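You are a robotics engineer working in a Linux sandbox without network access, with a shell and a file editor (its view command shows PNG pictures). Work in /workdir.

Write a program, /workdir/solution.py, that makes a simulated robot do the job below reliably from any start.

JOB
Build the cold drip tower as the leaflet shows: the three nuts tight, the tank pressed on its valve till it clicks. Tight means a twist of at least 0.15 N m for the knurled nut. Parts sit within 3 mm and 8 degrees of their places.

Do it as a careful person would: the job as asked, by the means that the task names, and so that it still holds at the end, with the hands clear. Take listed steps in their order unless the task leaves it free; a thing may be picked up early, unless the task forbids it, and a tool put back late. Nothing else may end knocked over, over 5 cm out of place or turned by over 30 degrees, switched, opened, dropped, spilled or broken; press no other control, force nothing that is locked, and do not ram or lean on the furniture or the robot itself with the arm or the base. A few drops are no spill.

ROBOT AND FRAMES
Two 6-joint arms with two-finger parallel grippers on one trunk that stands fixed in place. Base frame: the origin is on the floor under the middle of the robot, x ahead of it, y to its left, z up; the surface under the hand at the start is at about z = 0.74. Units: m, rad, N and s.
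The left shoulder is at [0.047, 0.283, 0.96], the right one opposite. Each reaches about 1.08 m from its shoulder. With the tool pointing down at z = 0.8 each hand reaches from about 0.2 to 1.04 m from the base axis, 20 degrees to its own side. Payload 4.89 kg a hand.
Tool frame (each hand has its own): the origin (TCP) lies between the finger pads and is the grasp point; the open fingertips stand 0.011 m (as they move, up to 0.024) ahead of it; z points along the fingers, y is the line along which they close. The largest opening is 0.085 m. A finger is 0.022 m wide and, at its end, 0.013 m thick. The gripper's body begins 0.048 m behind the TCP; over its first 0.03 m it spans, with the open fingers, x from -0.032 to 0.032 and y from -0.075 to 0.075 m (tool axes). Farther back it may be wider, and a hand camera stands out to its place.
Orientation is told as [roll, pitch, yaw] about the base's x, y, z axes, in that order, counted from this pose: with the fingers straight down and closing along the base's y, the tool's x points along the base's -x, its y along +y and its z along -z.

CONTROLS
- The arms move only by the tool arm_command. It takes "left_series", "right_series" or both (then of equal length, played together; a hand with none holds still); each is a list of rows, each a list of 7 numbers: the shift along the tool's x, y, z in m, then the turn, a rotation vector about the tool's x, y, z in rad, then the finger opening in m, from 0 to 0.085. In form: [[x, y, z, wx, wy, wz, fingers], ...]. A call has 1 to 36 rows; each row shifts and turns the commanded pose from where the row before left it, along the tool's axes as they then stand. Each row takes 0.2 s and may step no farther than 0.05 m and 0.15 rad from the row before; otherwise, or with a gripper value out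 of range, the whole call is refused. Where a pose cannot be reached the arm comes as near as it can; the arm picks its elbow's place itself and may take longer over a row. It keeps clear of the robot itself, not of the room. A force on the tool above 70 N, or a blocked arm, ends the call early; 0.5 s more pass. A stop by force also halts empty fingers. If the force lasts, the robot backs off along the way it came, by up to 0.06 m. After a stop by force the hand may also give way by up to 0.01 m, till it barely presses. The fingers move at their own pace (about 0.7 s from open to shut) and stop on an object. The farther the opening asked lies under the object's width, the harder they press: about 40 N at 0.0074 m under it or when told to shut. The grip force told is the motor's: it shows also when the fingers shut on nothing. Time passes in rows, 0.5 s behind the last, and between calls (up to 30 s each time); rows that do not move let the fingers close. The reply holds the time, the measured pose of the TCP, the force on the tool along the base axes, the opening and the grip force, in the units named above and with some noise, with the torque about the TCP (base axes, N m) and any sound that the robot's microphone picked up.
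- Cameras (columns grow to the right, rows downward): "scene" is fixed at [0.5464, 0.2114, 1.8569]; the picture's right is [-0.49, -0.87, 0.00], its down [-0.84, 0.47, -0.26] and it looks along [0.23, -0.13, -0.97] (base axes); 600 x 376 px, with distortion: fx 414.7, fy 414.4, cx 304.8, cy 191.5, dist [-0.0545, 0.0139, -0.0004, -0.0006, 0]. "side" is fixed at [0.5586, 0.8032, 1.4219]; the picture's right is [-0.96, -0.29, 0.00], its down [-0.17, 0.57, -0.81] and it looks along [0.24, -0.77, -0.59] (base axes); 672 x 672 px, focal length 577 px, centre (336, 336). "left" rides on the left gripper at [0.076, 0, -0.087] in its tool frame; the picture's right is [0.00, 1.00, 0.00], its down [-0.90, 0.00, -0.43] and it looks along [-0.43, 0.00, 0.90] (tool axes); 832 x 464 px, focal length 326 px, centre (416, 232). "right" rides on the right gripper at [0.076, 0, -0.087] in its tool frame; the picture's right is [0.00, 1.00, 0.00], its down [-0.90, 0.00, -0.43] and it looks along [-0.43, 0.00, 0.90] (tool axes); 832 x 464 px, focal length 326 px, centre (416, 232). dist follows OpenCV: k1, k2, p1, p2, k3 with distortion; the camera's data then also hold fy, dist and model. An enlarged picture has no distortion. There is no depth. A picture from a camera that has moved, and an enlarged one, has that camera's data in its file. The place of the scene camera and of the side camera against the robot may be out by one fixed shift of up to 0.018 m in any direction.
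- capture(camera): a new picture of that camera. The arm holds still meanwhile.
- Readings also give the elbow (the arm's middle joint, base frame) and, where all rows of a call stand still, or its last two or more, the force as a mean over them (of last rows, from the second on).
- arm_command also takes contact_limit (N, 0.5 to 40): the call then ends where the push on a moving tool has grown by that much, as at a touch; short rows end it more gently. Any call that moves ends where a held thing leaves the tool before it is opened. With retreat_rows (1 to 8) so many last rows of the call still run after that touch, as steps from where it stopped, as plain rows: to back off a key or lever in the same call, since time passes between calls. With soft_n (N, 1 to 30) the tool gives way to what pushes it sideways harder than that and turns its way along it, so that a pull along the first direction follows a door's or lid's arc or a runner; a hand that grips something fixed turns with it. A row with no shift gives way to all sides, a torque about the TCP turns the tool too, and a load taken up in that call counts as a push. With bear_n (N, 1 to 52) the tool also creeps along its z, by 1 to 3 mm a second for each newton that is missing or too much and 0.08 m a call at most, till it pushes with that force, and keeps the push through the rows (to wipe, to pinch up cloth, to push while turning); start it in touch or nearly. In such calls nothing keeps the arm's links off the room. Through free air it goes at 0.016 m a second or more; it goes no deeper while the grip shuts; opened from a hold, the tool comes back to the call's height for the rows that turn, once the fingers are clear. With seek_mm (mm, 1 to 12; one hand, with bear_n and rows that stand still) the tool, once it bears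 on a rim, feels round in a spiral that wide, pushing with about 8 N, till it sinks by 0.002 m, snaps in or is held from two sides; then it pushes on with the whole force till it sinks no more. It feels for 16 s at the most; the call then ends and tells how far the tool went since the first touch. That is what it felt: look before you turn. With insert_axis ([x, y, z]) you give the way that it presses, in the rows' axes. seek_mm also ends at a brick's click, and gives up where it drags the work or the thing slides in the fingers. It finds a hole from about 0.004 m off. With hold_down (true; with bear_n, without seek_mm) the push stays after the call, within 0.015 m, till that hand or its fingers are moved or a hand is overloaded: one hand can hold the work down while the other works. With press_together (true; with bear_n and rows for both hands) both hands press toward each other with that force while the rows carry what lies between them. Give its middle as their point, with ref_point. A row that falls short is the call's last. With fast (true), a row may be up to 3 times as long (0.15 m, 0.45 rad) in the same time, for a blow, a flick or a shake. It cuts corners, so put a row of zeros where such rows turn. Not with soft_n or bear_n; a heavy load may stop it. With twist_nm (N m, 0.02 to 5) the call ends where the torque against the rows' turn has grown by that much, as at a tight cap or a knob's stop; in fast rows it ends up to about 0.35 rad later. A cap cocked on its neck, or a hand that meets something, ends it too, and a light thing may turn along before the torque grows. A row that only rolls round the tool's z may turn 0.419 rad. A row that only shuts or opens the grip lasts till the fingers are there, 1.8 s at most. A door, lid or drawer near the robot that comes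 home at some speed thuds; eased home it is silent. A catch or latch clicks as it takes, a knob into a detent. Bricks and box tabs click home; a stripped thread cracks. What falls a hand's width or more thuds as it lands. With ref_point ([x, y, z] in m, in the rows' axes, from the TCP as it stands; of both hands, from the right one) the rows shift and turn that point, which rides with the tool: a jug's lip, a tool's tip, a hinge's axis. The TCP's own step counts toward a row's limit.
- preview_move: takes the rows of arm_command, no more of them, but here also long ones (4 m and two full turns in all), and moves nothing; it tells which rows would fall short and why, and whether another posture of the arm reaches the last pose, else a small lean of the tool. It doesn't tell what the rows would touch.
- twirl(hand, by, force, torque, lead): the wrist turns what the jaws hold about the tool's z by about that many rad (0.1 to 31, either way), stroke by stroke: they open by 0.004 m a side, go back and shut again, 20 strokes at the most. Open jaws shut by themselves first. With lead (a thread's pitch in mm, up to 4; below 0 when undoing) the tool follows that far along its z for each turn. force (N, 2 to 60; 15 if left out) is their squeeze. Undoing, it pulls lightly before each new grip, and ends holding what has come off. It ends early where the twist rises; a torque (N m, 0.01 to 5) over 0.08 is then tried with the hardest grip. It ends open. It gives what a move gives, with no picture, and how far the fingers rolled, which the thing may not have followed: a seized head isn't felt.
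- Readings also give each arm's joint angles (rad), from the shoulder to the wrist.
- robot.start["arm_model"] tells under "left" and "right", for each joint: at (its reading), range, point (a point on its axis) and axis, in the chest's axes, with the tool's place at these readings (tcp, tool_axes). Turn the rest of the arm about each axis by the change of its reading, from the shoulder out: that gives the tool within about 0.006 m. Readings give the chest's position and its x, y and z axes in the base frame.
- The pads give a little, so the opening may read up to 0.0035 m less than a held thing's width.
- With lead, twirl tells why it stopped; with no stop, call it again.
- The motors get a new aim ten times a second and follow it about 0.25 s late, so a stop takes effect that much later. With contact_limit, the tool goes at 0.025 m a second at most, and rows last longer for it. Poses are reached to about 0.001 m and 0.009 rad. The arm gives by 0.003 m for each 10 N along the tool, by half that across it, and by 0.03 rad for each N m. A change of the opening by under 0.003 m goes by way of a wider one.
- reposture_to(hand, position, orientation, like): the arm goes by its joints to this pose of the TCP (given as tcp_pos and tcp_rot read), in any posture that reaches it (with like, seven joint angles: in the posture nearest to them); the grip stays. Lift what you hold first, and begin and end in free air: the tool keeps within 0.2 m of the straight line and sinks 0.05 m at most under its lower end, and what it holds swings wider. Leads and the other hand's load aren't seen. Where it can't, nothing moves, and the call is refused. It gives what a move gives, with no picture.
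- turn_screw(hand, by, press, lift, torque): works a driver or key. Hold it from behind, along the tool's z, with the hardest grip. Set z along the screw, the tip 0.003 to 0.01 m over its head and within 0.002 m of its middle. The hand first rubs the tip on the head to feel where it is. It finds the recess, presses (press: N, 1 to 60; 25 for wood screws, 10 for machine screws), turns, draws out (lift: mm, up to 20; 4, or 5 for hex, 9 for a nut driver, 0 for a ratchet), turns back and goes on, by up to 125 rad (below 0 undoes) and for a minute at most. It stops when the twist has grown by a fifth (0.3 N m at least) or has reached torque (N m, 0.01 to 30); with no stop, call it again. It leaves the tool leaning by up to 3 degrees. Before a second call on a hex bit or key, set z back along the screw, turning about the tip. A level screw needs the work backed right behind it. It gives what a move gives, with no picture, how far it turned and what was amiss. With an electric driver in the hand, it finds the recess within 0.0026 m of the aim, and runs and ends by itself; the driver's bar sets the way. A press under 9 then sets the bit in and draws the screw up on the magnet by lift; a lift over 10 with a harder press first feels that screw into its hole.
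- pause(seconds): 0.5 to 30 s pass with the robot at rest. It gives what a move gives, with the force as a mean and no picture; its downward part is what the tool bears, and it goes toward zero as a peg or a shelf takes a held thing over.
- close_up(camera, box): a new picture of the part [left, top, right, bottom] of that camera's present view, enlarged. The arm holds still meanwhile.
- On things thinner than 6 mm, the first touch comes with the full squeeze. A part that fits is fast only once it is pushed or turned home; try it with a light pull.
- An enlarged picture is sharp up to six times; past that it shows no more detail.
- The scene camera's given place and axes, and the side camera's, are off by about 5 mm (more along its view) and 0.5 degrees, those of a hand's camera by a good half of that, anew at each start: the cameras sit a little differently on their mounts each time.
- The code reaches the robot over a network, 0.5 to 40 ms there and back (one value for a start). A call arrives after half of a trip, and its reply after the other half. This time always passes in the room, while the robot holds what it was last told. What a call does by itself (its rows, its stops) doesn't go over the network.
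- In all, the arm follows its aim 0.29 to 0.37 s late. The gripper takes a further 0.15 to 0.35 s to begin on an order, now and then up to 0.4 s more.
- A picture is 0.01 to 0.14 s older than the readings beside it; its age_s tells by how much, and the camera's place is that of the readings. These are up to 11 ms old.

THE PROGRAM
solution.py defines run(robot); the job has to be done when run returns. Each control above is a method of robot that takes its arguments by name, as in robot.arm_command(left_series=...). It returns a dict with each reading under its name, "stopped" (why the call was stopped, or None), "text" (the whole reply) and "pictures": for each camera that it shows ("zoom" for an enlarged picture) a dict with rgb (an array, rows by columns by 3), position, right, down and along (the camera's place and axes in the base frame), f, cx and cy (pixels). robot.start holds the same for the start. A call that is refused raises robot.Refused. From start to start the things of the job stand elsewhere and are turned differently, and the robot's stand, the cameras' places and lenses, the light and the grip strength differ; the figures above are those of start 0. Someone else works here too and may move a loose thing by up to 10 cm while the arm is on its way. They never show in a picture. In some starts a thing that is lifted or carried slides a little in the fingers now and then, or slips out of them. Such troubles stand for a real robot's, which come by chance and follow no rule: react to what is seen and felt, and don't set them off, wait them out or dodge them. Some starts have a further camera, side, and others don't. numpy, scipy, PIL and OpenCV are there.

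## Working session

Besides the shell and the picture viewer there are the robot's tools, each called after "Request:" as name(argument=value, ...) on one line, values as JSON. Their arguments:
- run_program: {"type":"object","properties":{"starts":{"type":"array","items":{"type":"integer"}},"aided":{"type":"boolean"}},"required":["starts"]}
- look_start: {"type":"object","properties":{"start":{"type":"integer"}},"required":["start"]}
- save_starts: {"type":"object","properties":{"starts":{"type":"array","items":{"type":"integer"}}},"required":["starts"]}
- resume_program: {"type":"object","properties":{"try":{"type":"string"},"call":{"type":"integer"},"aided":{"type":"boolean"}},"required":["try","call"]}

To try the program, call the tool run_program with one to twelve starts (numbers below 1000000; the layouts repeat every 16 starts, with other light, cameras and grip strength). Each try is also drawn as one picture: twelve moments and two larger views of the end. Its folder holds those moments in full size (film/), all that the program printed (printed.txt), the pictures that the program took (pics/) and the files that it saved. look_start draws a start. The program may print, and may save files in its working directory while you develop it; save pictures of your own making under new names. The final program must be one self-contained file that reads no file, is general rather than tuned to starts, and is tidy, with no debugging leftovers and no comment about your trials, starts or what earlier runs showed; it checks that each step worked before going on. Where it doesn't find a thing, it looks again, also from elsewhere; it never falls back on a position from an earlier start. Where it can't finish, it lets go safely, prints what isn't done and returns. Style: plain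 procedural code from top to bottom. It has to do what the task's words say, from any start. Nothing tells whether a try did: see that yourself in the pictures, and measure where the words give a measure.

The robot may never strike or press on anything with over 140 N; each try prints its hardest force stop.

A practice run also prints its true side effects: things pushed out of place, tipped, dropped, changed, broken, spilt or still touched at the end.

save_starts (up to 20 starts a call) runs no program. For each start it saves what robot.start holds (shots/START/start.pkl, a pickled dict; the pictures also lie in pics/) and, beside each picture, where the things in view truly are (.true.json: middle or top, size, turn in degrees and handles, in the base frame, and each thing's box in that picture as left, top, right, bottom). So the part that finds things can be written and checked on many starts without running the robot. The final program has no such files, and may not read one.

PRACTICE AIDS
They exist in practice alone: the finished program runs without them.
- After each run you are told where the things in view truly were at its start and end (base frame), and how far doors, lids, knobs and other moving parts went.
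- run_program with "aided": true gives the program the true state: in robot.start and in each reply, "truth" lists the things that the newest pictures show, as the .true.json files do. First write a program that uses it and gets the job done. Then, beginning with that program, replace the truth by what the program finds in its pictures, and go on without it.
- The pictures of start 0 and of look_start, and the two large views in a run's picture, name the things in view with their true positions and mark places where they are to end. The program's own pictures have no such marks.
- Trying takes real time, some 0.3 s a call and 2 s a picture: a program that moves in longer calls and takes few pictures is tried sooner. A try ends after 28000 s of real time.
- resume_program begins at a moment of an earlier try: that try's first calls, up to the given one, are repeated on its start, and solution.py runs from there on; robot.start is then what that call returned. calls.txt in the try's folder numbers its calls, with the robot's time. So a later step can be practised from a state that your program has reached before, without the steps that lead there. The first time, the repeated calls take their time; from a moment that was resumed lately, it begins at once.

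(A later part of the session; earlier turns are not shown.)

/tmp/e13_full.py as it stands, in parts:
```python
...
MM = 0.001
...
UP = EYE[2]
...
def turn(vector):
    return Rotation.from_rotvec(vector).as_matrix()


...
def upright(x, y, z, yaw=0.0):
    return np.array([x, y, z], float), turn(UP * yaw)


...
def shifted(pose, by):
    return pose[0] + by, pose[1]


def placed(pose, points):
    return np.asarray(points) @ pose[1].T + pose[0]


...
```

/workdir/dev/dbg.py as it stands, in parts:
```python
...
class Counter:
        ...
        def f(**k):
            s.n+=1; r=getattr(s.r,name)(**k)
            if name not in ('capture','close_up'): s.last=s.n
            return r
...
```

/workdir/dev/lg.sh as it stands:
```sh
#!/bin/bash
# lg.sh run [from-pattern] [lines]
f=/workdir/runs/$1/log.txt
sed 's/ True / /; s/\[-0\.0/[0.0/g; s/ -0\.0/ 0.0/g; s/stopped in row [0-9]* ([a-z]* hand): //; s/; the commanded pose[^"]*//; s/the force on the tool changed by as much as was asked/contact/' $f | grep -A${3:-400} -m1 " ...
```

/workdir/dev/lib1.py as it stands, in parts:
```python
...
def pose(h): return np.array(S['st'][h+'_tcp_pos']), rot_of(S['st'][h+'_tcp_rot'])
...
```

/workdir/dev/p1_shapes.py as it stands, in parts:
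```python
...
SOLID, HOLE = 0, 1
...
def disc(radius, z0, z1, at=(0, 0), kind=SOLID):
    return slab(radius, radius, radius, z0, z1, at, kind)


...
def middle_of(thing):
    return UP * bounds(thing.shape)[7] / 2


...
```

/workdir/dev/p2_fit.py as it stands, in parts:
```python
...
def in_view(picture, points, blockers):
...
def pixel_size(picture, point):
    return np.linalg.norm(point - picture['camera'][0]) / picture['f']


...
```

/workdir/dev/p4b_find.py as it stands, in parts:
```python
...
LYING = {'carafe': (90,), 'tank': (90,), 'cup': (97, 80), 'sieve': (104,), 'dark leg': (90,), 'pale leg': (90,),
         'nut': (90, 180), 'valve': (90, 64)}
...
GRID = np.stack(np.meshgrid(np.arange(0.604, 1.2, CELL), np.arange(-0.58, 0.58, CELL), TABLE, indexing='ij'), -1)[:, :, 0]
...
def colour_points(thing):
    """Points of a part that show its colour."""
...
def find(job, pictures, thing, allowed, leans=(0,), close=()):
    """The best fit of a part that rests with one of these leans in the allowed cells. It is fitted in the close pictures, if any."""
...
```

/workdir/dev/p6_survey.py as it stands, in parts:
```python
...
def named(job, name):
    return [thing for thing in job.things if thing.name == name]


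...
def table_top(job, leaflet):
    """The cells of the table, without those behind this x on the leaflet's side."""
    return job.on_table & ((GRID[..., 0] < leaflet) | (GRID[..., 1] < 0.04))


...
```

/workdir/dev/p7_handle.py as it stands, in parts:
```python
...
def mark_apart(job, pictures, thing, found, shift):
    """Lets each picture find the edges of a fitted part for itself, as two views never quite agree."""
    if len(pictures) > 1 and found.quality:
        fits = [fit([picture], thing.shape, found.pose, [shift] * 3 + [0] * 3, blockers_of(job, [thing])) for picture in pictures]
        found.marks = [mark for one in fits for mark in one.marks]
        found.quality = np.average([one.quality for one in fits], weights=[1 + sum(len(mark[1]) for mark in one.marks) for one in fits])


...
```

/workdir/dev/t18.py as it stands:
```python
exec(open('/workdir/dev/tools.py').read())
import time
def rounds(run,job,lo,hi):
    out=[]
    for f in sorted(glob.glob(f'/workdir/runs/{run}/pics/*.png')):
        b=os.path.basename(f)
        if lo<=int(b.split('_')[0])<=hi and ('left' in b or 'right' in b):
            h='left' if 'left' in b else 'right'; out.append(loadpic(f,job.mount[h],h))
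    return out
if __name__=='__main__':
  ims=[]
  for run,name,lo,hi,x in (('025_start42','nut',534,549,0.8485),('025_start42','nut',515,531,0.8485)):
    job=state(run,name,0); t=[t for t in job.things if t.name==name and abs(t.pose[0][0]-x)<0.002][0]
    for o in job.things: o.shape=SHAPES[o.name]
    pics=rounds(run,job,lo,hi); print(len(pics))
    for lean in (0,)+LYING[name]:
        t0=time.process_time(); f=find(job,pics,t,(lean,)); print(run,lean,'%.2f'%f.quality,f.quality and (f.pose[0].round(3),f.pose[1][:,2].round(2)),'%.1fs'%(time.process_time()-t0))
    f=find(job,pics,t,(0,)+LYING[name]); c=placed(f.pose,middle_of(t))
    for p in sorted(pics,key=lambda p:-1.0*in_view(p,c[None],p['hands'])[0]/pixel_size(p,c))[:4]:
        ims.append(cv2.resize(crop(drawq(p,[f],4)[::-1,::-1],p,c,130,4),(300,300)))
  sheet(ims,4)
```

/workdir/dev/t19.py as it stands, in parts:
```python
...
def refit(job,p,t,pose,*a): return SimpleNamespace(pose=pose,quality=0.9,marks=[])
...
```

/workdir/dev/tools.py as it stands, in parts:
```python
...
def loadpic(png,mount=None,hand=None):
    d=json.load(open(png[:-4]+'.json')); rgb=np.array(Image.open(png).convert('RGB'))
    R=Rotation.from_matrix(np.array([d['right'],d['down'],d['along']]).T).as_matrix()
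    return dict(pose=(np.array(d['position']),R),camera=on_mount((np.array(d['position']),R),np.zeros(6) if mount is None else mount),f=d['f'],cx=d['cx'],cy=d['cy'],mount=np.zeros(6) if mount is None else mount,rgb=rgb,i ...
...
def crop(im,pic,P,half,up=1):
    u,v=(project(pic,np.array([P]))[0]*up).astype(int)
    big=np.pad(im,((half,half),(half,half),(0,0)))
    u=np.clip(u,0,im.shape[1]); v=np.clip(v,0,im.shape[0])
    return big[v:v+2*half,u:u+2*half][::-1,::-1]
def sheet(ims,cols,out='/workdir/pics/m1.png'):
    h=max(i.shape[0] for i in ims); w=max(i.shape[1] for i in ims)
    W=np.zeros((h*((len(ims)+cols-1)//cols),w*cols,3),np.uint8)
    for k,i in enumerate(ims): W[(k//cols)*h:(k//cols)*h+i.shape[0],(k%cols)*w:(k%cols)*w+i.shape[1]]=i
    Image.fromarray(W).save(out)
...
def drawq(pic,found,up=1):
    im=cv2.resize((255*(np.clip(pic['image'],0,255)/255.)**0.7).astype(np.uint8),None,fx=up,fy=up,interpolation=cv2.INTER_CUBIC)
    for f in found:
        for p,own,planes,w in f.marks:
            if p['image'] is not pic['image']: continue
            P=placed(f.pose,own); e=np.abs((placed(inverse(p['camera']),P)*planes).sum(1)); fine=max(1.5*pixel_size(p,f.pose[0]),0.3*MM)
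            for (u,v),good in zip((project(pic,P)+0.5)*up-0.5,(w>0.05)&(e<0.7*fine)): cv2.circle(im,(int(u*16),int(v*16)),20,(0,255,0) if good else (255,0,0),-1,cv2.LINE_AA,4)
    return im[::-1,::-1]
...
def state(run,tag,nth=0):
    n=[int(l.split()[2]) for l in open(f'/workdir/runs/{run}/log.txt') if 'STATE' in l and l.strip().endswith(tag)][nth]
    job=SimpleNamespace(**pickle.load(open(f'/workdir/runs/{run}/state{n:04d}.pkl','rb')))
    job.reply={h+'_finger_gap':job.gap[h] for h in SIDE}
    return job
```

View /workdir/pics/m1.png

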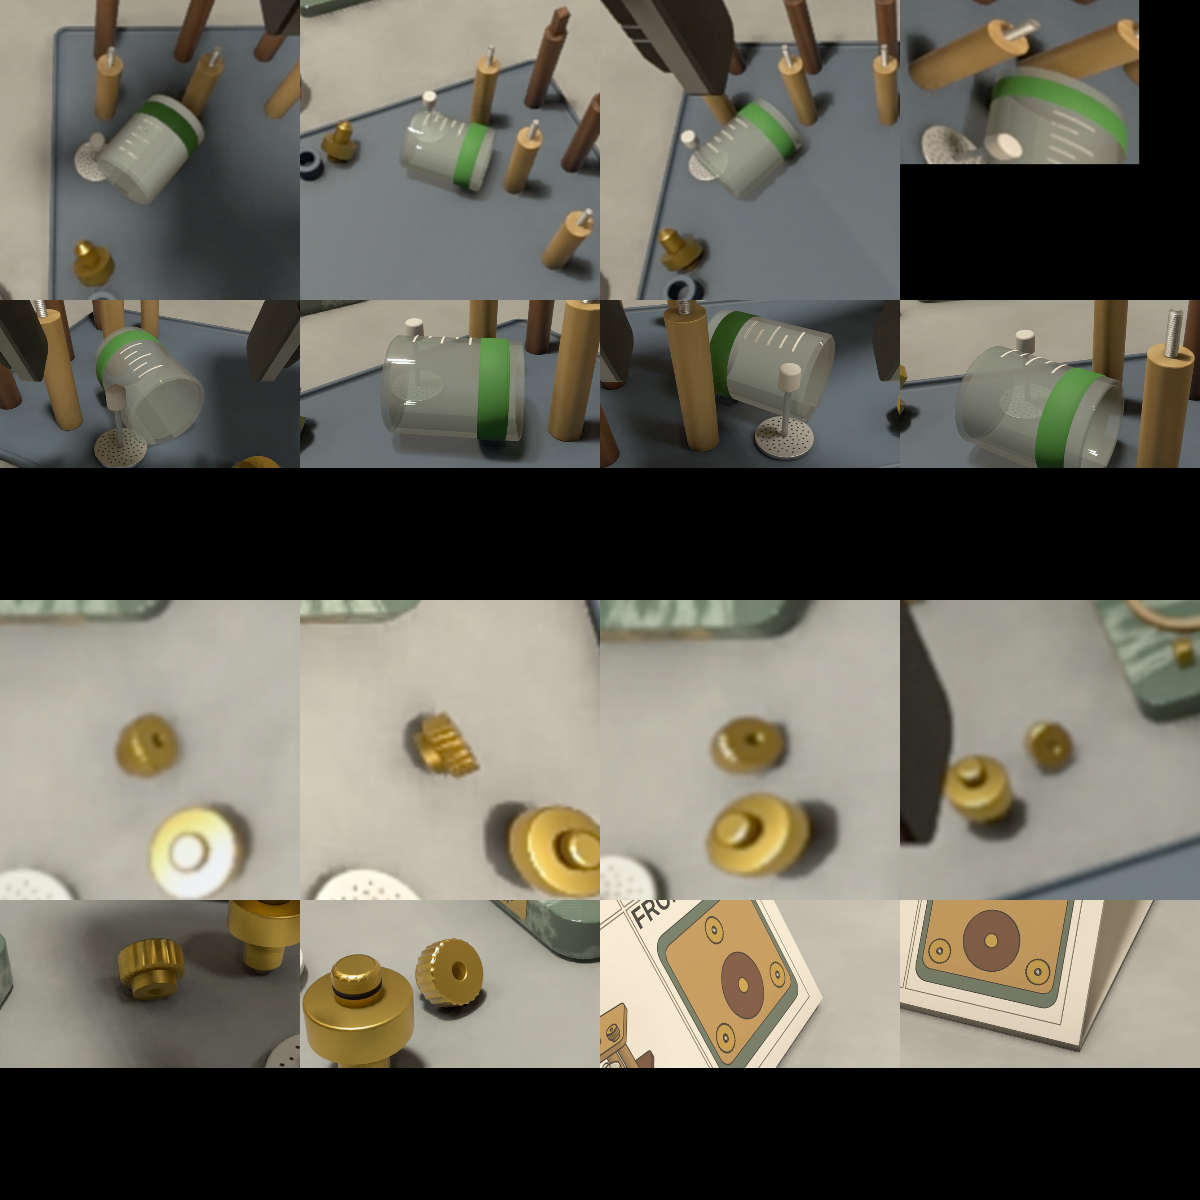

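```bash
cd /workdir && cat > dev/t24.py <<'EOF'
exec(open('/workdir/dev/t18.py').read().split("if __name__")[0])
def zooms(run,job,ns,h): return [loadpic(f'/workdir/runs/{run}/pics/{n:03d}_zoom.png',job.mount[h],h) for n in ns]
LYING['nut']=(57,90,180); LYING['valve']=(64,90,133,180)
if __name__=='__main__':
  ims=[]
  for run,name,lo,hi,zs in (('028_start166','carafe',63,81,[(84,86),(89,93)]),('028_start175','nut',36,55,[(58,61)]),('028_start166','valve',63,81,[])):
    job=state(run,'carafe' if '166' in run else name,0); t=min([t for t in job.things if t.name==name],key=lambda t:abs(t.pose[0][0]-0.72)+abs(t.pose[0][1]))
    pics=rounds(run,job,lo,hi); t.pose=None; leans=(0,)+LYING[name]
    g=find(job,pics,t,table_top(job,1.11),leans); print(name,'wide %.2f'%g.quality,g.pose[0].round(3),g.pose[1][:,2].round(2))
    near = np.linalg.norm((GRID - placed(g.pose, colour_points(t).mean(0)))[..., :2], axis=2) < 0.025
    if not zs:
        c=placed(g.pose,middle_of(t))
        for p in sorted(pics,key=lambda p:-1.0*in_view(p,c[None],p['hands'])[0]/pixel_size(p,c))[:4]: ims.append(cv2.resize(crop(drawq(p,[g],4)[::-1,::-1],p,c,150,4),(232,232)))
    for z in zs:
        close=zooms(run,job,z,'right'); f=find(job,pics,t,near,leans,close); q=f.quality
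        if q: ims+=[cv2.resize(drawq(p,[f]),(416,232)) for p in close]; mark_apart(job,close,t,f,0.7*MM); print('  close %.2f %.2f'%(q,f.quality),f.pose[0].round(3),f.pose[1][:,2].round(2))
  sheet(ims,3)
EOF
python3 dev/t24.py
```

```text
carafe wide 0.89 [ 0.787 -0.196  0.773] [ 0.75 -0.66  0.01]
  close 0.59 0.54 [ 0.787 -0.195  0.773] [ 0.75 -0.66  0.  ]
  close 0.47 0.52 [ 0.787 -0.195  0.773] [ 0.75 -0.66  0.01]
nut wide 0.90 [ 0.719 -0.045  0.746] [ 0.27 -0.77  0.57]
  close 0.67 0.72 [ 0.718 -0.046  0.746] [ 0.35 -0.77  0.54]
valve wide 0.89 [ 0.736 -0.161  0.779] [-0.56 -0.42 -0.71]
```

View /workdir/pics/m1.png

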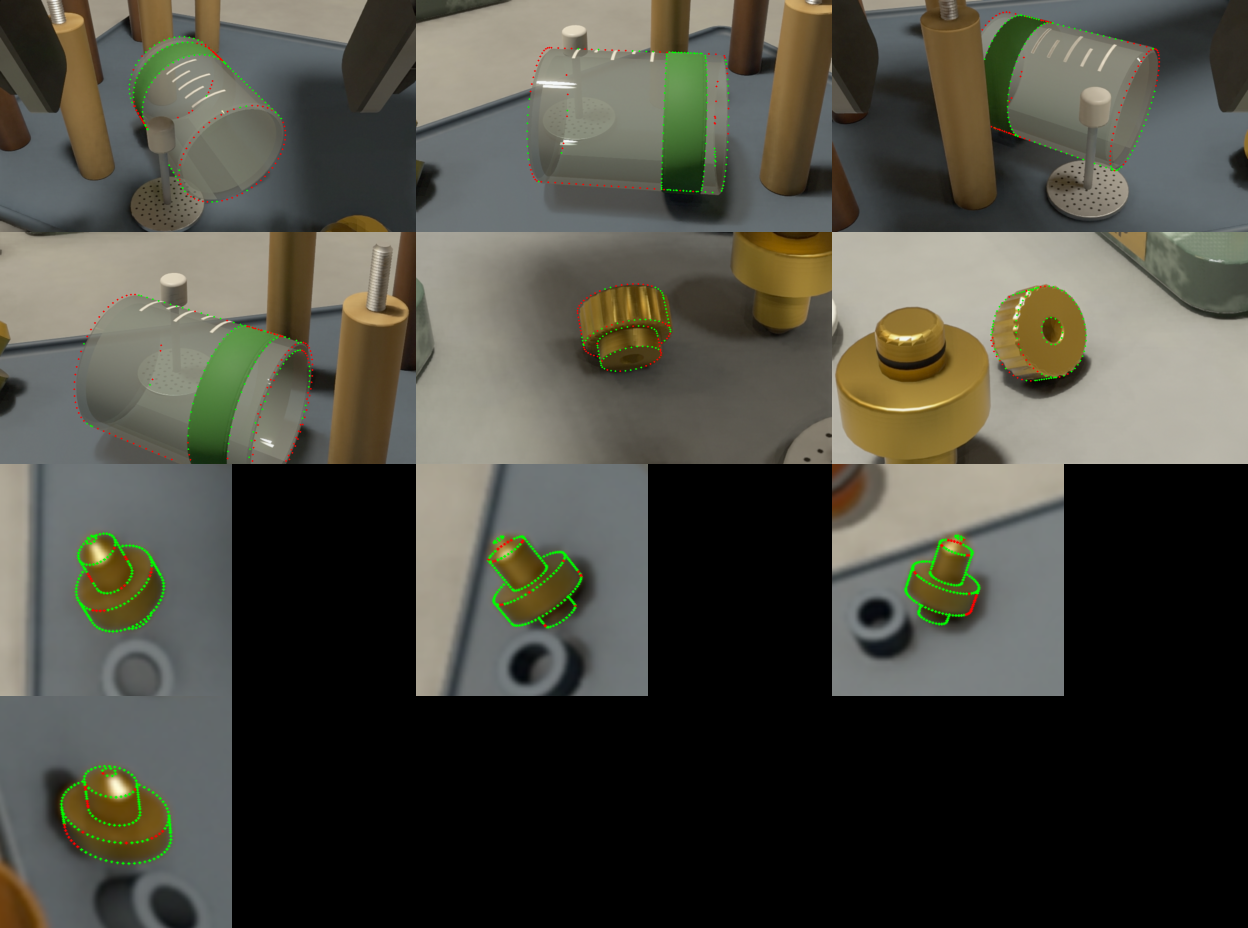

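```bash
cd /workdir && grep -A4 "MOVE carafe" runs/028_start164/log.txt | cut -c1-150; grep -h "hover" runs/028*/log.txt | grep False | cut -c1-120; grep -h "look_again" runs/028*/log.txt | cut -c1-150; cat > dev/t25.py <<'EOF'
exec(open('/workdir/dev/t24.py').read().split("if __name__=='__main__':\n  ims=[]\n  for run,name,lo,hi,zs")[0])
cases=[]
job=state('028_start166','carafe',0); P=(np.array([0.787,-0.195,0.773]),turn(UP*np.arctan2(-0.66,0.75))@turn([0,np.pi/2,0]))
for n in (84,86,89,93): cases.append((job,zooms('028_start166',job,[n],'right'),P))
job=state('027_start164','carafe',0)
for n in (76,79): cases.append((job,zooms('027_start164',job,[n],'right'),upright(0.827,-0.453,0.74)))
for sh in ([disc(29,0,76),disc(29.1,52,68),disc(26,4,76,kind=HOLE)],[disc(29,1.2,76),disc(29.1,52,68),disc(26,4,76,kind=HOLE)],[disc(28.9,1,75.7),disc(29.2,52,68),disc(26.2,3,75.7,kind=HOLE)],[disc(28.7,0.8,75.7),disc(29.2,52,68),disc(26.2,3,75.7,kind=HOLE)]):
    row=[];bad=[]
    for job,pics,P in cases:
        t=named(job,'carafe')[0]; t.shape=sh; t.pose=None
        row.append(refit(job,pics,t,P,2*MM,0.03,0).quality)
        bad.append(refit(job,pics,t,shifted(P,np.array([-0.02,-0.02,0])),4*MM,0.12,0).quality)
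    print(np.round(row,2),np.round(bad,2))
EOF
python3 dev/t25.py
```

```text
  87 == MOVE carafe [860.1 -406.7 741.1] y-0.2 l1.0 to [795.9 128.6 759.8] y-90.2 l0.0
  93   hover True c78 c76 d [-1.2 0.8 0.0] l0.4 TRUE[1.1 -0.0 -1.1] y-137 l0
 107   pick True right tilt 15 w58  gap 0.0581 43.8
 117   meas4 True H77 b86 moved [1.0 0.2 -1.0] seat moved [0.1 -0.6 -0.3] off [-2.4 1.8 19.6] y0.0 l0.4 TRUE[0.4 0.1 -0.1] y-91 l0
 124   meas5 True H78 b85 moved [0.2 0.2 -0.1] seat moved [0.0 0.1 0.1] off [0.5 0.1 8.3] y0.0 l0.2 TRUE[0.6 -0.3 0.2] y-91 l0
 645   hover False  d [-49.7 -1.4 -0.7] l0.7 TRUE[-0.3 -1.0 -0.4] y33 l0
 557   hover False  d [0.0 0.0 0.0] l0.0 TRUE[-0.6 0.7 -1.0] y-90 l0
 798   hover False  d [-85.2 7.6 -0.2] l1.4 TRUE[-0.4 0.8 1.2] y171 l0
 262   hover False  d [0.0 0.0 0.0] l0.0 TRUE[-0.6 0.6 -1.1] y-90 l0
 315   hover False  d [45.0 -19.8 -0.4] l0.2 TRUE[0.7 -0.1 -0.1] y-89 l0
 645   look_again sieve s1 s3 s67 s32 s59 s40 s62 s35 s68 s35 s94 s78 [737.3 -505.0 740.4] y-0.0 l0.7
 120   look_again base b92 b73 [741.0 59.2 739.1] y-92.7 l0.1
 798   look_again nut n0 n0 n77 n74 [883.4 247.2 738.8] y-0.0 l1.4
 102   look_again nut b77 d82 p85 d88 d82 d79 p90 p82 p83 c83 c72 t85 l82 v71 n69 n66 n66 p82 s90 n86 n74 [1026.4 64.7 739.4] y0.0 l2.2
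 147   look_again nut n84 n67 [873.2 129.6 739.3] y0.0 l1.3
 315   look_again base b25 b28 b91 b81 [838.8 -4.2 740.1] y-88.8 l0.2
[0.66 0.61 0.67 0.5  0.77 0.79] [0.18 0.28 0.35 0.41 0.31 0.35]
[0.72 0.64 0.63 0.65 0.85 0.84] [0.18 0.25 0.35 0.37 0.3  0.36]
[0.7  0.74 0.73 0.67 0.74 0.75] [0.18 0.32 0.34 0.42 0.28 0.31]
[0.48 0.75 0.68 0.68 0.64 0.78] [0.13 0.3  0.33 0.37 0.28 0.36]
```

```bash
cd /workdir && for r in 164 167 168 169 170 171 172 173 174; do echo "== $r"; dev/lg.sh 028_start$r SURVEY 400 150 | grep -B2 -A1 "False\|travel failed\|watch failed\|short by\|left the tool\|thud" | grep -v "STATE\|^--" | head -16; done; grep -h "clicked\|END" runs/028*/log.txt | tr '\n' ' '
```

```text
== 164
 489 == MOVE pale leg [865.7 -135.2 745.9] y90.0 l0.0 to [852.4 127.7 869.2] y90.3 l0.0
 489   => False pale leg [865.7 -135.2 745.9] y90.0 l0.0 seat [13.3 -262.9 -123.3]
1545 == MOVE tank [1089.9 -114.0 740.5] y0.1 l1.7 to [796.8 126.9 976.4] y15.7 l0.0
1553   hover t86 t85 d [-4.2 -2.0 0.0] l0.4 
1559   pick False right tilt 50 w58  gap 0.0762 0.0
1561   hover t78 t79 d [0.5 -0.7 0.0] l0.1 
== 167
  62   hover b82 b81 d [-1.1 0.4 0.0] l0.1 TRUE[0.2 -0.1 -0.1] y-110 l0
  74   pick left tilt 0 w70  gap 0.0702 26.9
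  76     ! left ['the held thing left the tool
  76     ! travel failed left [736.0 56.1 790.4] the held thing left the tool
 120   look_again base b92 b73 [741.0 59.2 739.1] y-92.7 l0.1
 547 == MOVE pale leg [866.6 -85.7 746.0] y90.0 l0.0 to [791.8 55.8 871.1] y89.8 l0.0
 554     ! travel failed right [864.3 -88.0 899.0] None
 557   hover False  d [0.0 0.0 0.0] l0.0 TRUE[-0.6 0.7 -1.0] y-90 l0
 561   hover p100 p100 d [-1.2 0.7 0.0] l0.1 TRUE[0.6 0.0 -1.0] y-90 l0
 746 == MOVE nut [968.6 239.6 739.0] y-0.1 l5.3 to [793.0 55.3 969.2] y88.9 l0.0
 798   look_again nut n0 n0 n77 n74 [883.4 247.2 738.8] y-0.0 l1.4
 798   hover False  d [-85.2 7.6 -0.2] l1.4 TRUE[-0.4 0.8 1.2] y171 l0
 805   hover n78 n84 d [-0.9 0.8 0.0] l2.6 TRUE[0.4 0.1 1.2] y171 l0
 816   pick False left tilt 3 w24  gap 0.0417 0.0
 820   hover n73 n84 d [0.8 0.6 0.0] l3.6 TRUE[-0.3 -0.5 1.2] y171 l0
1293 == MOVE nut [670.6 233.0 738.7] y-0.0 l2.5 to [717.3 1.6 971.9] y90.1 l0.0
== 168
 250 == MOVE dark leg [928.6 -245.6 746.1] y90.0 l0.0 to [716.2 124.0 759.4] y-90.2 l0.0
 259     ! travel failed right [925.2 -245.6 918.2] None
 262   hover False  d [0.0 0.0 0.0] l0.0 TRUE[-0.6 0.6 -1.1] y-90 l0
 266   hover d99 d99 d [-1.0 -1.7 0.0] l0.1 TRUE[0.4 2.3 -1.1] y-90 l0
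1536 == MOVE lid [812.7 -331.7 740.3] y0.1 l2.9 to [735.1 175.3 1049.3] y1.3 l0.0
1544   hover l82 l83 d [-0.8 0.2 0.0] l0.1 TRUE[1.1 0.5 -0.3] y-79 l0
1556     ! right ['the held thing left the tool
1559   pick False right tilt 30 w14  gap 0.0323 0.1
1560   hover l81 l83 d [-0.6 1.1 0.0] l0.0 TRUE[0.7 0.4 -0.3] y-76 l0
== 169
 212 == MOVE dark leg [927.6 -265.2 745.5] y90.0 l0.0 to [717.0 36.3 759.5] y-90.3 l0.0
 216     ! travel failed left [520.0 360.0 1050.0] None
 220   hover d97 d97 d [-0.6 0.0 0.0] l0.0 TRUE[1.0 0.2 -0.5] y-90 l0
 306 == MOVE dark deck [841.0 342.7 761.2] y-90.2 l0.1 to [736.7 -15.6 859.8] y-89.9 l0.0
 313   hover d96 d97 d [0.1 -0.2 0.0] l0.1 TRUE[0.7 0.5 -0.2] y-90 l0
 319   pick False left tilt 0 w48  gap 0.0584 0.2
 324   hover d95 d96 d [0.8 0.1 0.0] l0.1 TRUE[0.0 0.4 -0.2] y-90 l0
1251   hover n92 n94 d [0.6 0.0 0.0] l0.0 
1262   pick left tilt 0 w24  gap 0.0222 29.4
1266     ! travel failed right [517.3 -47.1 1116.9] None
1268   meas52 H89 p78 p70 moved [-0.6 0.5 -0.9] seat moved [0.4 -0.1 -0.5] off [0.2 1.6 19.3] y0.0 l0.4 
== 170
 121 == MOVE base [977.5 -17.0 740.5] y13.3 l0.4 to [676.0 -28.0 740.0] y-90.0 l0.0
 127   hover b89 b89 d [-1.4 0.3 0.0] l0.1 TRUE[2.4 -0.4 -0.5] y13 l0
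 137     ! left ['the held thing left the tool
 140   pick False left tilt 40 w70  gap 0.0805 0.1
 142   hover b89 b88 d [1.5 -0.6 0.0] l0.1 TRUE[1.9 -0.8 -0.5] y13 l0
 154     ! left ['the held thing left the tool
 156   pick False left tilt 40 w70  gap 0.0803 0.1
 158   hover b89 b89 d [2.5 -1.6 0.0] l0.1 TRUE[1.4 -0.2 -0.5] y13 l0
 171     ! left ['the held thing left the tool
 174   pick False left tilt 40 w70  gap 0.0801 0.1
 175   hover b89 b90 d [1.0 -0.2 0.0] l0.1 TRUE[2.6 -0.9 -0.5] y14 l0
 185     ! left ['the held thing left the tool
 188   pick False left tilt 40 w70  gap 0.0805 0.1
 190   hover b88 b88 d [1.4 0.1 0.0] l0.1 TRUE[2.2 -1.0 -0.5] y14 l0
== 171
== 172
 189 == MOVE nut [855.1 -99.6 738.6] y-0.2 l4.4 to [700.0 -340.0 745.0] y-0.2 l0.0
 196   hover n81 n85 d [-0.1 -0.3 0.0] l0.1 
 202   pick False right tilt 0 w24  gap 0.042 0.1
 207   hover n82 n93 d [-1.0 -0.8 0.0] l2.5 
 213   pick False right tilt 3 w24  gap 0.0421 0.1
 217   hover n82 n97 d [1.1 0.4 0.0] l1.5 
 223   pick False right tilt 29 w24  gap 0.0421 0.0
 227   hover n83 n87 d [-0.8 -0.8 0.0] l0.1 
 266 == MOVE base [793.9 15.6 740.5] y-90.1 l0.5 to [748.0 -52.0 740.0] y-90.0 l0.0
 315   look_again base b25 b28 b91 b81 [838.8 -4.2 740.1] y-88.8 l0.2
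 315   hover False  d [45.0 -19.8 -0.4] l0.2 TRUE[0.7 -0.1 -0.1] y-89 l0
 324   hover b87 b87 d [-0.4 0.3 0.0] l0.2 TRUE[1.1 -0.4 -0.1] y-89 l0
 338     ! right ['the held thing left the tool
 340   pick False right tilt 0 w70  gap 0.0803 0.0
 342   hover b41 b86 d [-9.5 2.4 0.0] l0.3 TRUE[0.6 0.3 -0.1] y-89 l0
 354     ! right ['the held thing left the tool
== 173
 908 == MOVE nut [804.3 140.6 740.5] y-0.3 l4.2 to [667.3 34.7 971.5] y90.9 l0.0
 918   hover n85 n92 d [-2.0 -0.1 0.0] l2.7 
 929   pick False left tilt 3 w24  gap 0.0426 0.1
 934   hover n86 n95 d [0.6 1.5 0.0] l4.3 
== 174
1186 == MOVE nut [616.6 205.5 739.4] y-0.0 l1.9 to [741.7 -7.9 971.0] y92.5 l0.0
1191   hover n88 n89 d [-0.2 -0.1 0.0] l0.1 
1200   pick False right tilt 0 w24  gap 0.0422 0.0
1206   hover n93 n93 d [-0.2 0.4 0.0] l0.0 
1215   pick False left tilt 0 w24  gap 0.0426 0.0
1222   hover n83 n85 d [0.4 -0.4 0.0] l0.1 
1230   pick False right tilt 0 w24  gap 0.0422 0.1
1237   hover n85 n91 d [-0.3 0.1 0.0] l2.4 
 710 END cpu 147 1599   clicked {'tank'} 1650 END cpu 113  292 END cpu 124 1584 END cpu 124 1536   clicked {'tank'} 1603 END cpu 122 1639   clicked {'tank'} 1690 END cpu 133 1625   clicked {'tank'} 1679 END cpu 130 1606   clicked {'tank'} 1655 END cpu 116 1366 END cpu 144 1547   clicked {'tank'} 1604 END cpu 116 1554   clicked {'tank'} 1609 END cpu 119  284 END cpu 121 
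```

```bash
cd /workdir && dev/lg.sh 028_start170 "MOVE base" 26 130 | tail -13; dev/lg.sh 028_start172 "MOVE base" 22 130 | tail -16; awk '$2>1190 && $2<1250' runs/028_start174/calls.txt | tr '\n' ';' | sed 's/ s arm_command//g'; grep -h -A6 "MOVE base" runs/02[78]*/log.txt | grep "meas.* H" | cut -c1-150
```

```text
 206   pick left tilt 40 w70  gap 0.0675 42.8
 215   meas5 H90 moved [-0.8 -0.6 -0.8] seat moved [0.0 0.0 0.0] off [-1.4 -0.5 14.6] y0.1 l0.5 TRUE[-0.1 -0.5 -0.6] y-90 l0
 222   lower [1.2 0.0 -0.4] from [0.2 -0.2 2.3] F [1.0, 0.4, -7.6] stop
 225   meas6 b88 moved [1.1 0.0 -0.5] seat moved [0.0 0.0 0.0] off [1.1 0.0 -0.5] y0.0 l0.1 TRUE[-0.6 0.0 0.5] y-90 l0
 225   => base [677.1 -28.0 739.5] y-90.0 l0.1 seat [1.1 0.0 -0.5]
 225   STATE 125 carafe
 225 == MOVE carafe [772.0 -490.8 740.6] y-0.1 l1.0 to [677.1 -28.0 759.5] y-90.0 l0.0
 233   hover c84 c86 d [-1.0 0.6 0.0] l0.3 TRUE[0.0 0.2 -0.6] y-16 l0
 244   pick right tilt 0 w58  gap 0.0582 42.6
 253   meas7 H81 b86 moved [0.3 -0.2 -0.6] seat moved [-0.9 -0.4 -0.1] off [0.9 0.5 20.1] y0.0 l0.4 TRUE[0.8 0.0 -0.5] y14 l1
 259   meas8 H76 b85 moved [0.1 -0.1 -0.2] seat moved [0.1 -0.2 0.0] off [-0.5 0.0 8.5] y0.0 l0.1 TRUE[0.1 0.6 0.1] y14 l0
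 268   lower [-0.2 0.1 0.5] from [-0.2 -0.1 8.6] F [0.8, 0.0, 0.4] stop
 271   meas9 c81 b84 moved [-0.4 0.4 0.3] seat moved [0.0 0.2 0.0] off [-0.4 0.2 0.3] y0.0 l0.1 TRUE[0.1 0.2 0.3] y14 l0
 354     ! right ['the held thing left the tool
 356   pick False right tilt 0 w70  gap 0.0804 0.0
 363   hover b43 b86 d [-9.1 1.2 0.0] l0.2 TRUE[0.7 0.1 -0.1] y-89 l0
 374     ! left ['the held thing left the tool
 377   pick False left tilt 0 w70  gap 0.0805 0.0
 378   hover b87 b87 d [-0.9 0.9 0.0] l0.1 TRUE[0.6 0.2 -0.1] y-89 l0
 389   pick left tilt 0 w70  gap 0.0674 25.7
 391   meas6 H83 moved [0.0 -0.5 -1.1] seat moved [0.0 0.0 0.0] off [0.0 1.7 14.1] y0.2 l0.4 TRUE[0.5 0.3 -0.1] y-90 l0
 400   lower [0.4 -0.6 -0.9] from [0.3 -0.3 2.0] F [-0.1, -0.4, -8.0] stop
 403   meas7 b86 moved [-0.2 -0.1 -0.8] seat moved [0.0 0.0 0.0] off [-0.2 -0.1 -0.8] y0.2 l0.5 TRUE[0.7 0.1 0.8] y-90 l0
 403   => base [747.8 -52.1 739.2] y-89.8 l0.5 seat [-0.2 -0.1 -0.8]
 403   STATE 204 carafe
 403 == MOVE carafe [1114.2 -378.7 740.2] y-0.2 l0.3 to [748.0 -52.2 759.2] y-89.8 l0.0
 412   hover c77 c67 d [-1.4 -0.3 0.0] l0.0 TRUE[2.3 0.0 -0.2] y-117 l0
 424   pick right tilt 50 w58  gap 0.056 23.0
 434   meas8 H79 b81 moved [2.7 0.4 -2.3] seat moved [-0.5 -0.2 0.2] off [3.9 -1.9 19.6] y0.0 l0.4 TRUE[0.6 0.2 -0.1] y-120 l1
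531 1191.0;532 1191.1 s close_up;533 1192.2;534 1194.7;535 1195.8;536 1196.9;537 1197.8;538 1199.5;539 1203.2;540 1205.7;541 1205.7 s close_up;542 1206.9;543 1209.4;544 1210.5;545 1211.6;546 1212.7;547 1213.6;548 1215.3;549 1217.6;550 1221.5;551 1221.5 s close_up;552 1222.8;553 1225.3;554 1226.4;555 1227.7;556 1228.5;557 1230.2;558 1234.1;559 1236.6;560 1236.6 s close_up;561 1237.8;562 1240.3;563 1241.4;564 1242.4;565 1243.5;566 1245.0;567 1246.5;568 1249.2; 110   meas3 True H88 moved [-1.2 1.8 -0.3] seat moved [0.0 0.0 0.0] off [-1.0 2.9 14.6] y-0.2 l4.5 TRUE[0.5 -1.9 -8.6] y-90 l4
  84   meas1 True H89 moved [-2.9 -3.2 -0.4] seat moved [0.0 0.0 0.0] off [-2.3 -3.1 15.0] y0.2 l8.8 TRUE[2.8 2.1 -16.0] y-90 l9
  86   meas2 True H89 moved [-0.3 -0.8 0.4] seat moved [0.0 0.0 0.0] off [0.4 -0.6 15.8] y-0.0 l1.2 TRUE[1.1 0.6 -1.8] y-90 l1
 108   meas3 True H91 moved [-1.1 2.1 0.6] seat moved [0.0 0.0 0.0] off [-1.6 1.1 15.5] y-0.3 l5.2 TRUE[1.1 -2.1 -9.5] y-90 l5
 110   meas4 True H92 moved [0.0 0.1 -0.3] seat moved [0.0 0.0 0.0] off [-1.1 -1.3 14.7] y-0.2 l0.9 TRUE[-0.4 -0.7 -1.7] y-90 l1
 131   meas3 True H91 moved [-0.5 -1.6 0.8] seat moved [0.0 0.0 0.0] off [-0.9 -5.3 16.6] y-0.1 l3.2 TRUE[0.4 1.3 -7.6] y-90 l3
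  78   meas1 True H86 moved [-1.5 0.1 0.3] seat moved [0.0 0.0 0.0] off [-1.0 -0.6 14.5] y0.1 l2.9 TRUE[1.5 -0.4 -4.5] y-90 l3
  84   meas1 True H85 moved [0.4 -0.3 0.4] seat moved [0.0 0.0 0.0] off [-0.1 -0.2 14.0] y0.1 l0.8 TRUE[-0.4 0.2 -1.0] y-90 l1
 148   meas3 True H91 moved [-0.7 -1.5 -0.4] seat moved [0.0 0.0 0.0] off [-0.6 -1.2 14.4] y-0.2 l4.9 TRUE[1.1 2.2 -10.4] y-90 l5
  77   meas1 True H85 moved [-2.4 0.2 -0.4] seat moved [0.0 0.0 0.0] off [-2.0 0.3 14.1] y-0.0 l6.7 TRUE[2.5 -0.3 -10.1] y-90 l7
  79   meas2 True H84 moved [-0.1 -0.2 -0.2] seat moved [0.0 0.0 0.0] off [-0.3 -0.5 15.2] y-0.1 l0.1 TRUE[0.8 0.5 -0.2] y-90 l0
  76   meas1 True H84 moved [-0.5 -0.4 -0.4] seat moved [0.0 0.0 0.0] off [0.6 -1.7 14.4] y0.3 l0.6 TRUE[0.9 -0.3 -0.4] y-90 l0
 106   meas3 True H92 moved [-0.5 -0.4 -0.1] seat moved [0.0 0.0 0.0] off [2.4 0.8 15.2] y-0.0 l2.6 TRUE[1.1 0.2 -4.2] y-90 l3
 105   meas3 True H86 moved [0.5 -0.3 -0.7] seat moved [0.0 0.0 0.0] off [0.2 0.4 16.6] y-0.0 l0.3 TRUE[0.3 -0.4 -0.6] y-90 l0
  79   meas1 True H86 moved [-1.2 1.6 -0.9] seat moved [0.0 0.0 0.0] off [-0.9 2.4 13.7] y-0.2 l7.7 TRUE[1.4 -1.4 -14.7] y-90 l8
  81   meas2 True H85 moved [-0.0 0.9 -0.0] seat moved [0.0 0.0 0.0] off [-0.2 1.8 13.9] y0.0 l1.2 TRUE[0.7 -0.8 -1.9] y-90 l1
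  83   meas1 True H85 moved [-1.8 4.8 -0.9] seat moved [0.0 0.0 0.0] off [-1.8 4.6 13.2] y-0.4 l8.8 TRUE[0.3 -2.6 -16.2] y-90 l9
  85   meas2 True H90 moved [-0.6 1.0 0.2] seat moved [0.0 0.0 0.0] off [0.0 0.8 13.5] y-0.3 l3.2 TRUE[-0.5 -0.8 -5.5] y-90 l3
  74   meas1 True H89 moved [0.6 0.6 -0.6] seat moved [0.0 0.0 0.0] off [0.0 -1.2 14.0] y-0.1 l0.4 TRUE[0.5 0.2 0.0] y-90 l0
```

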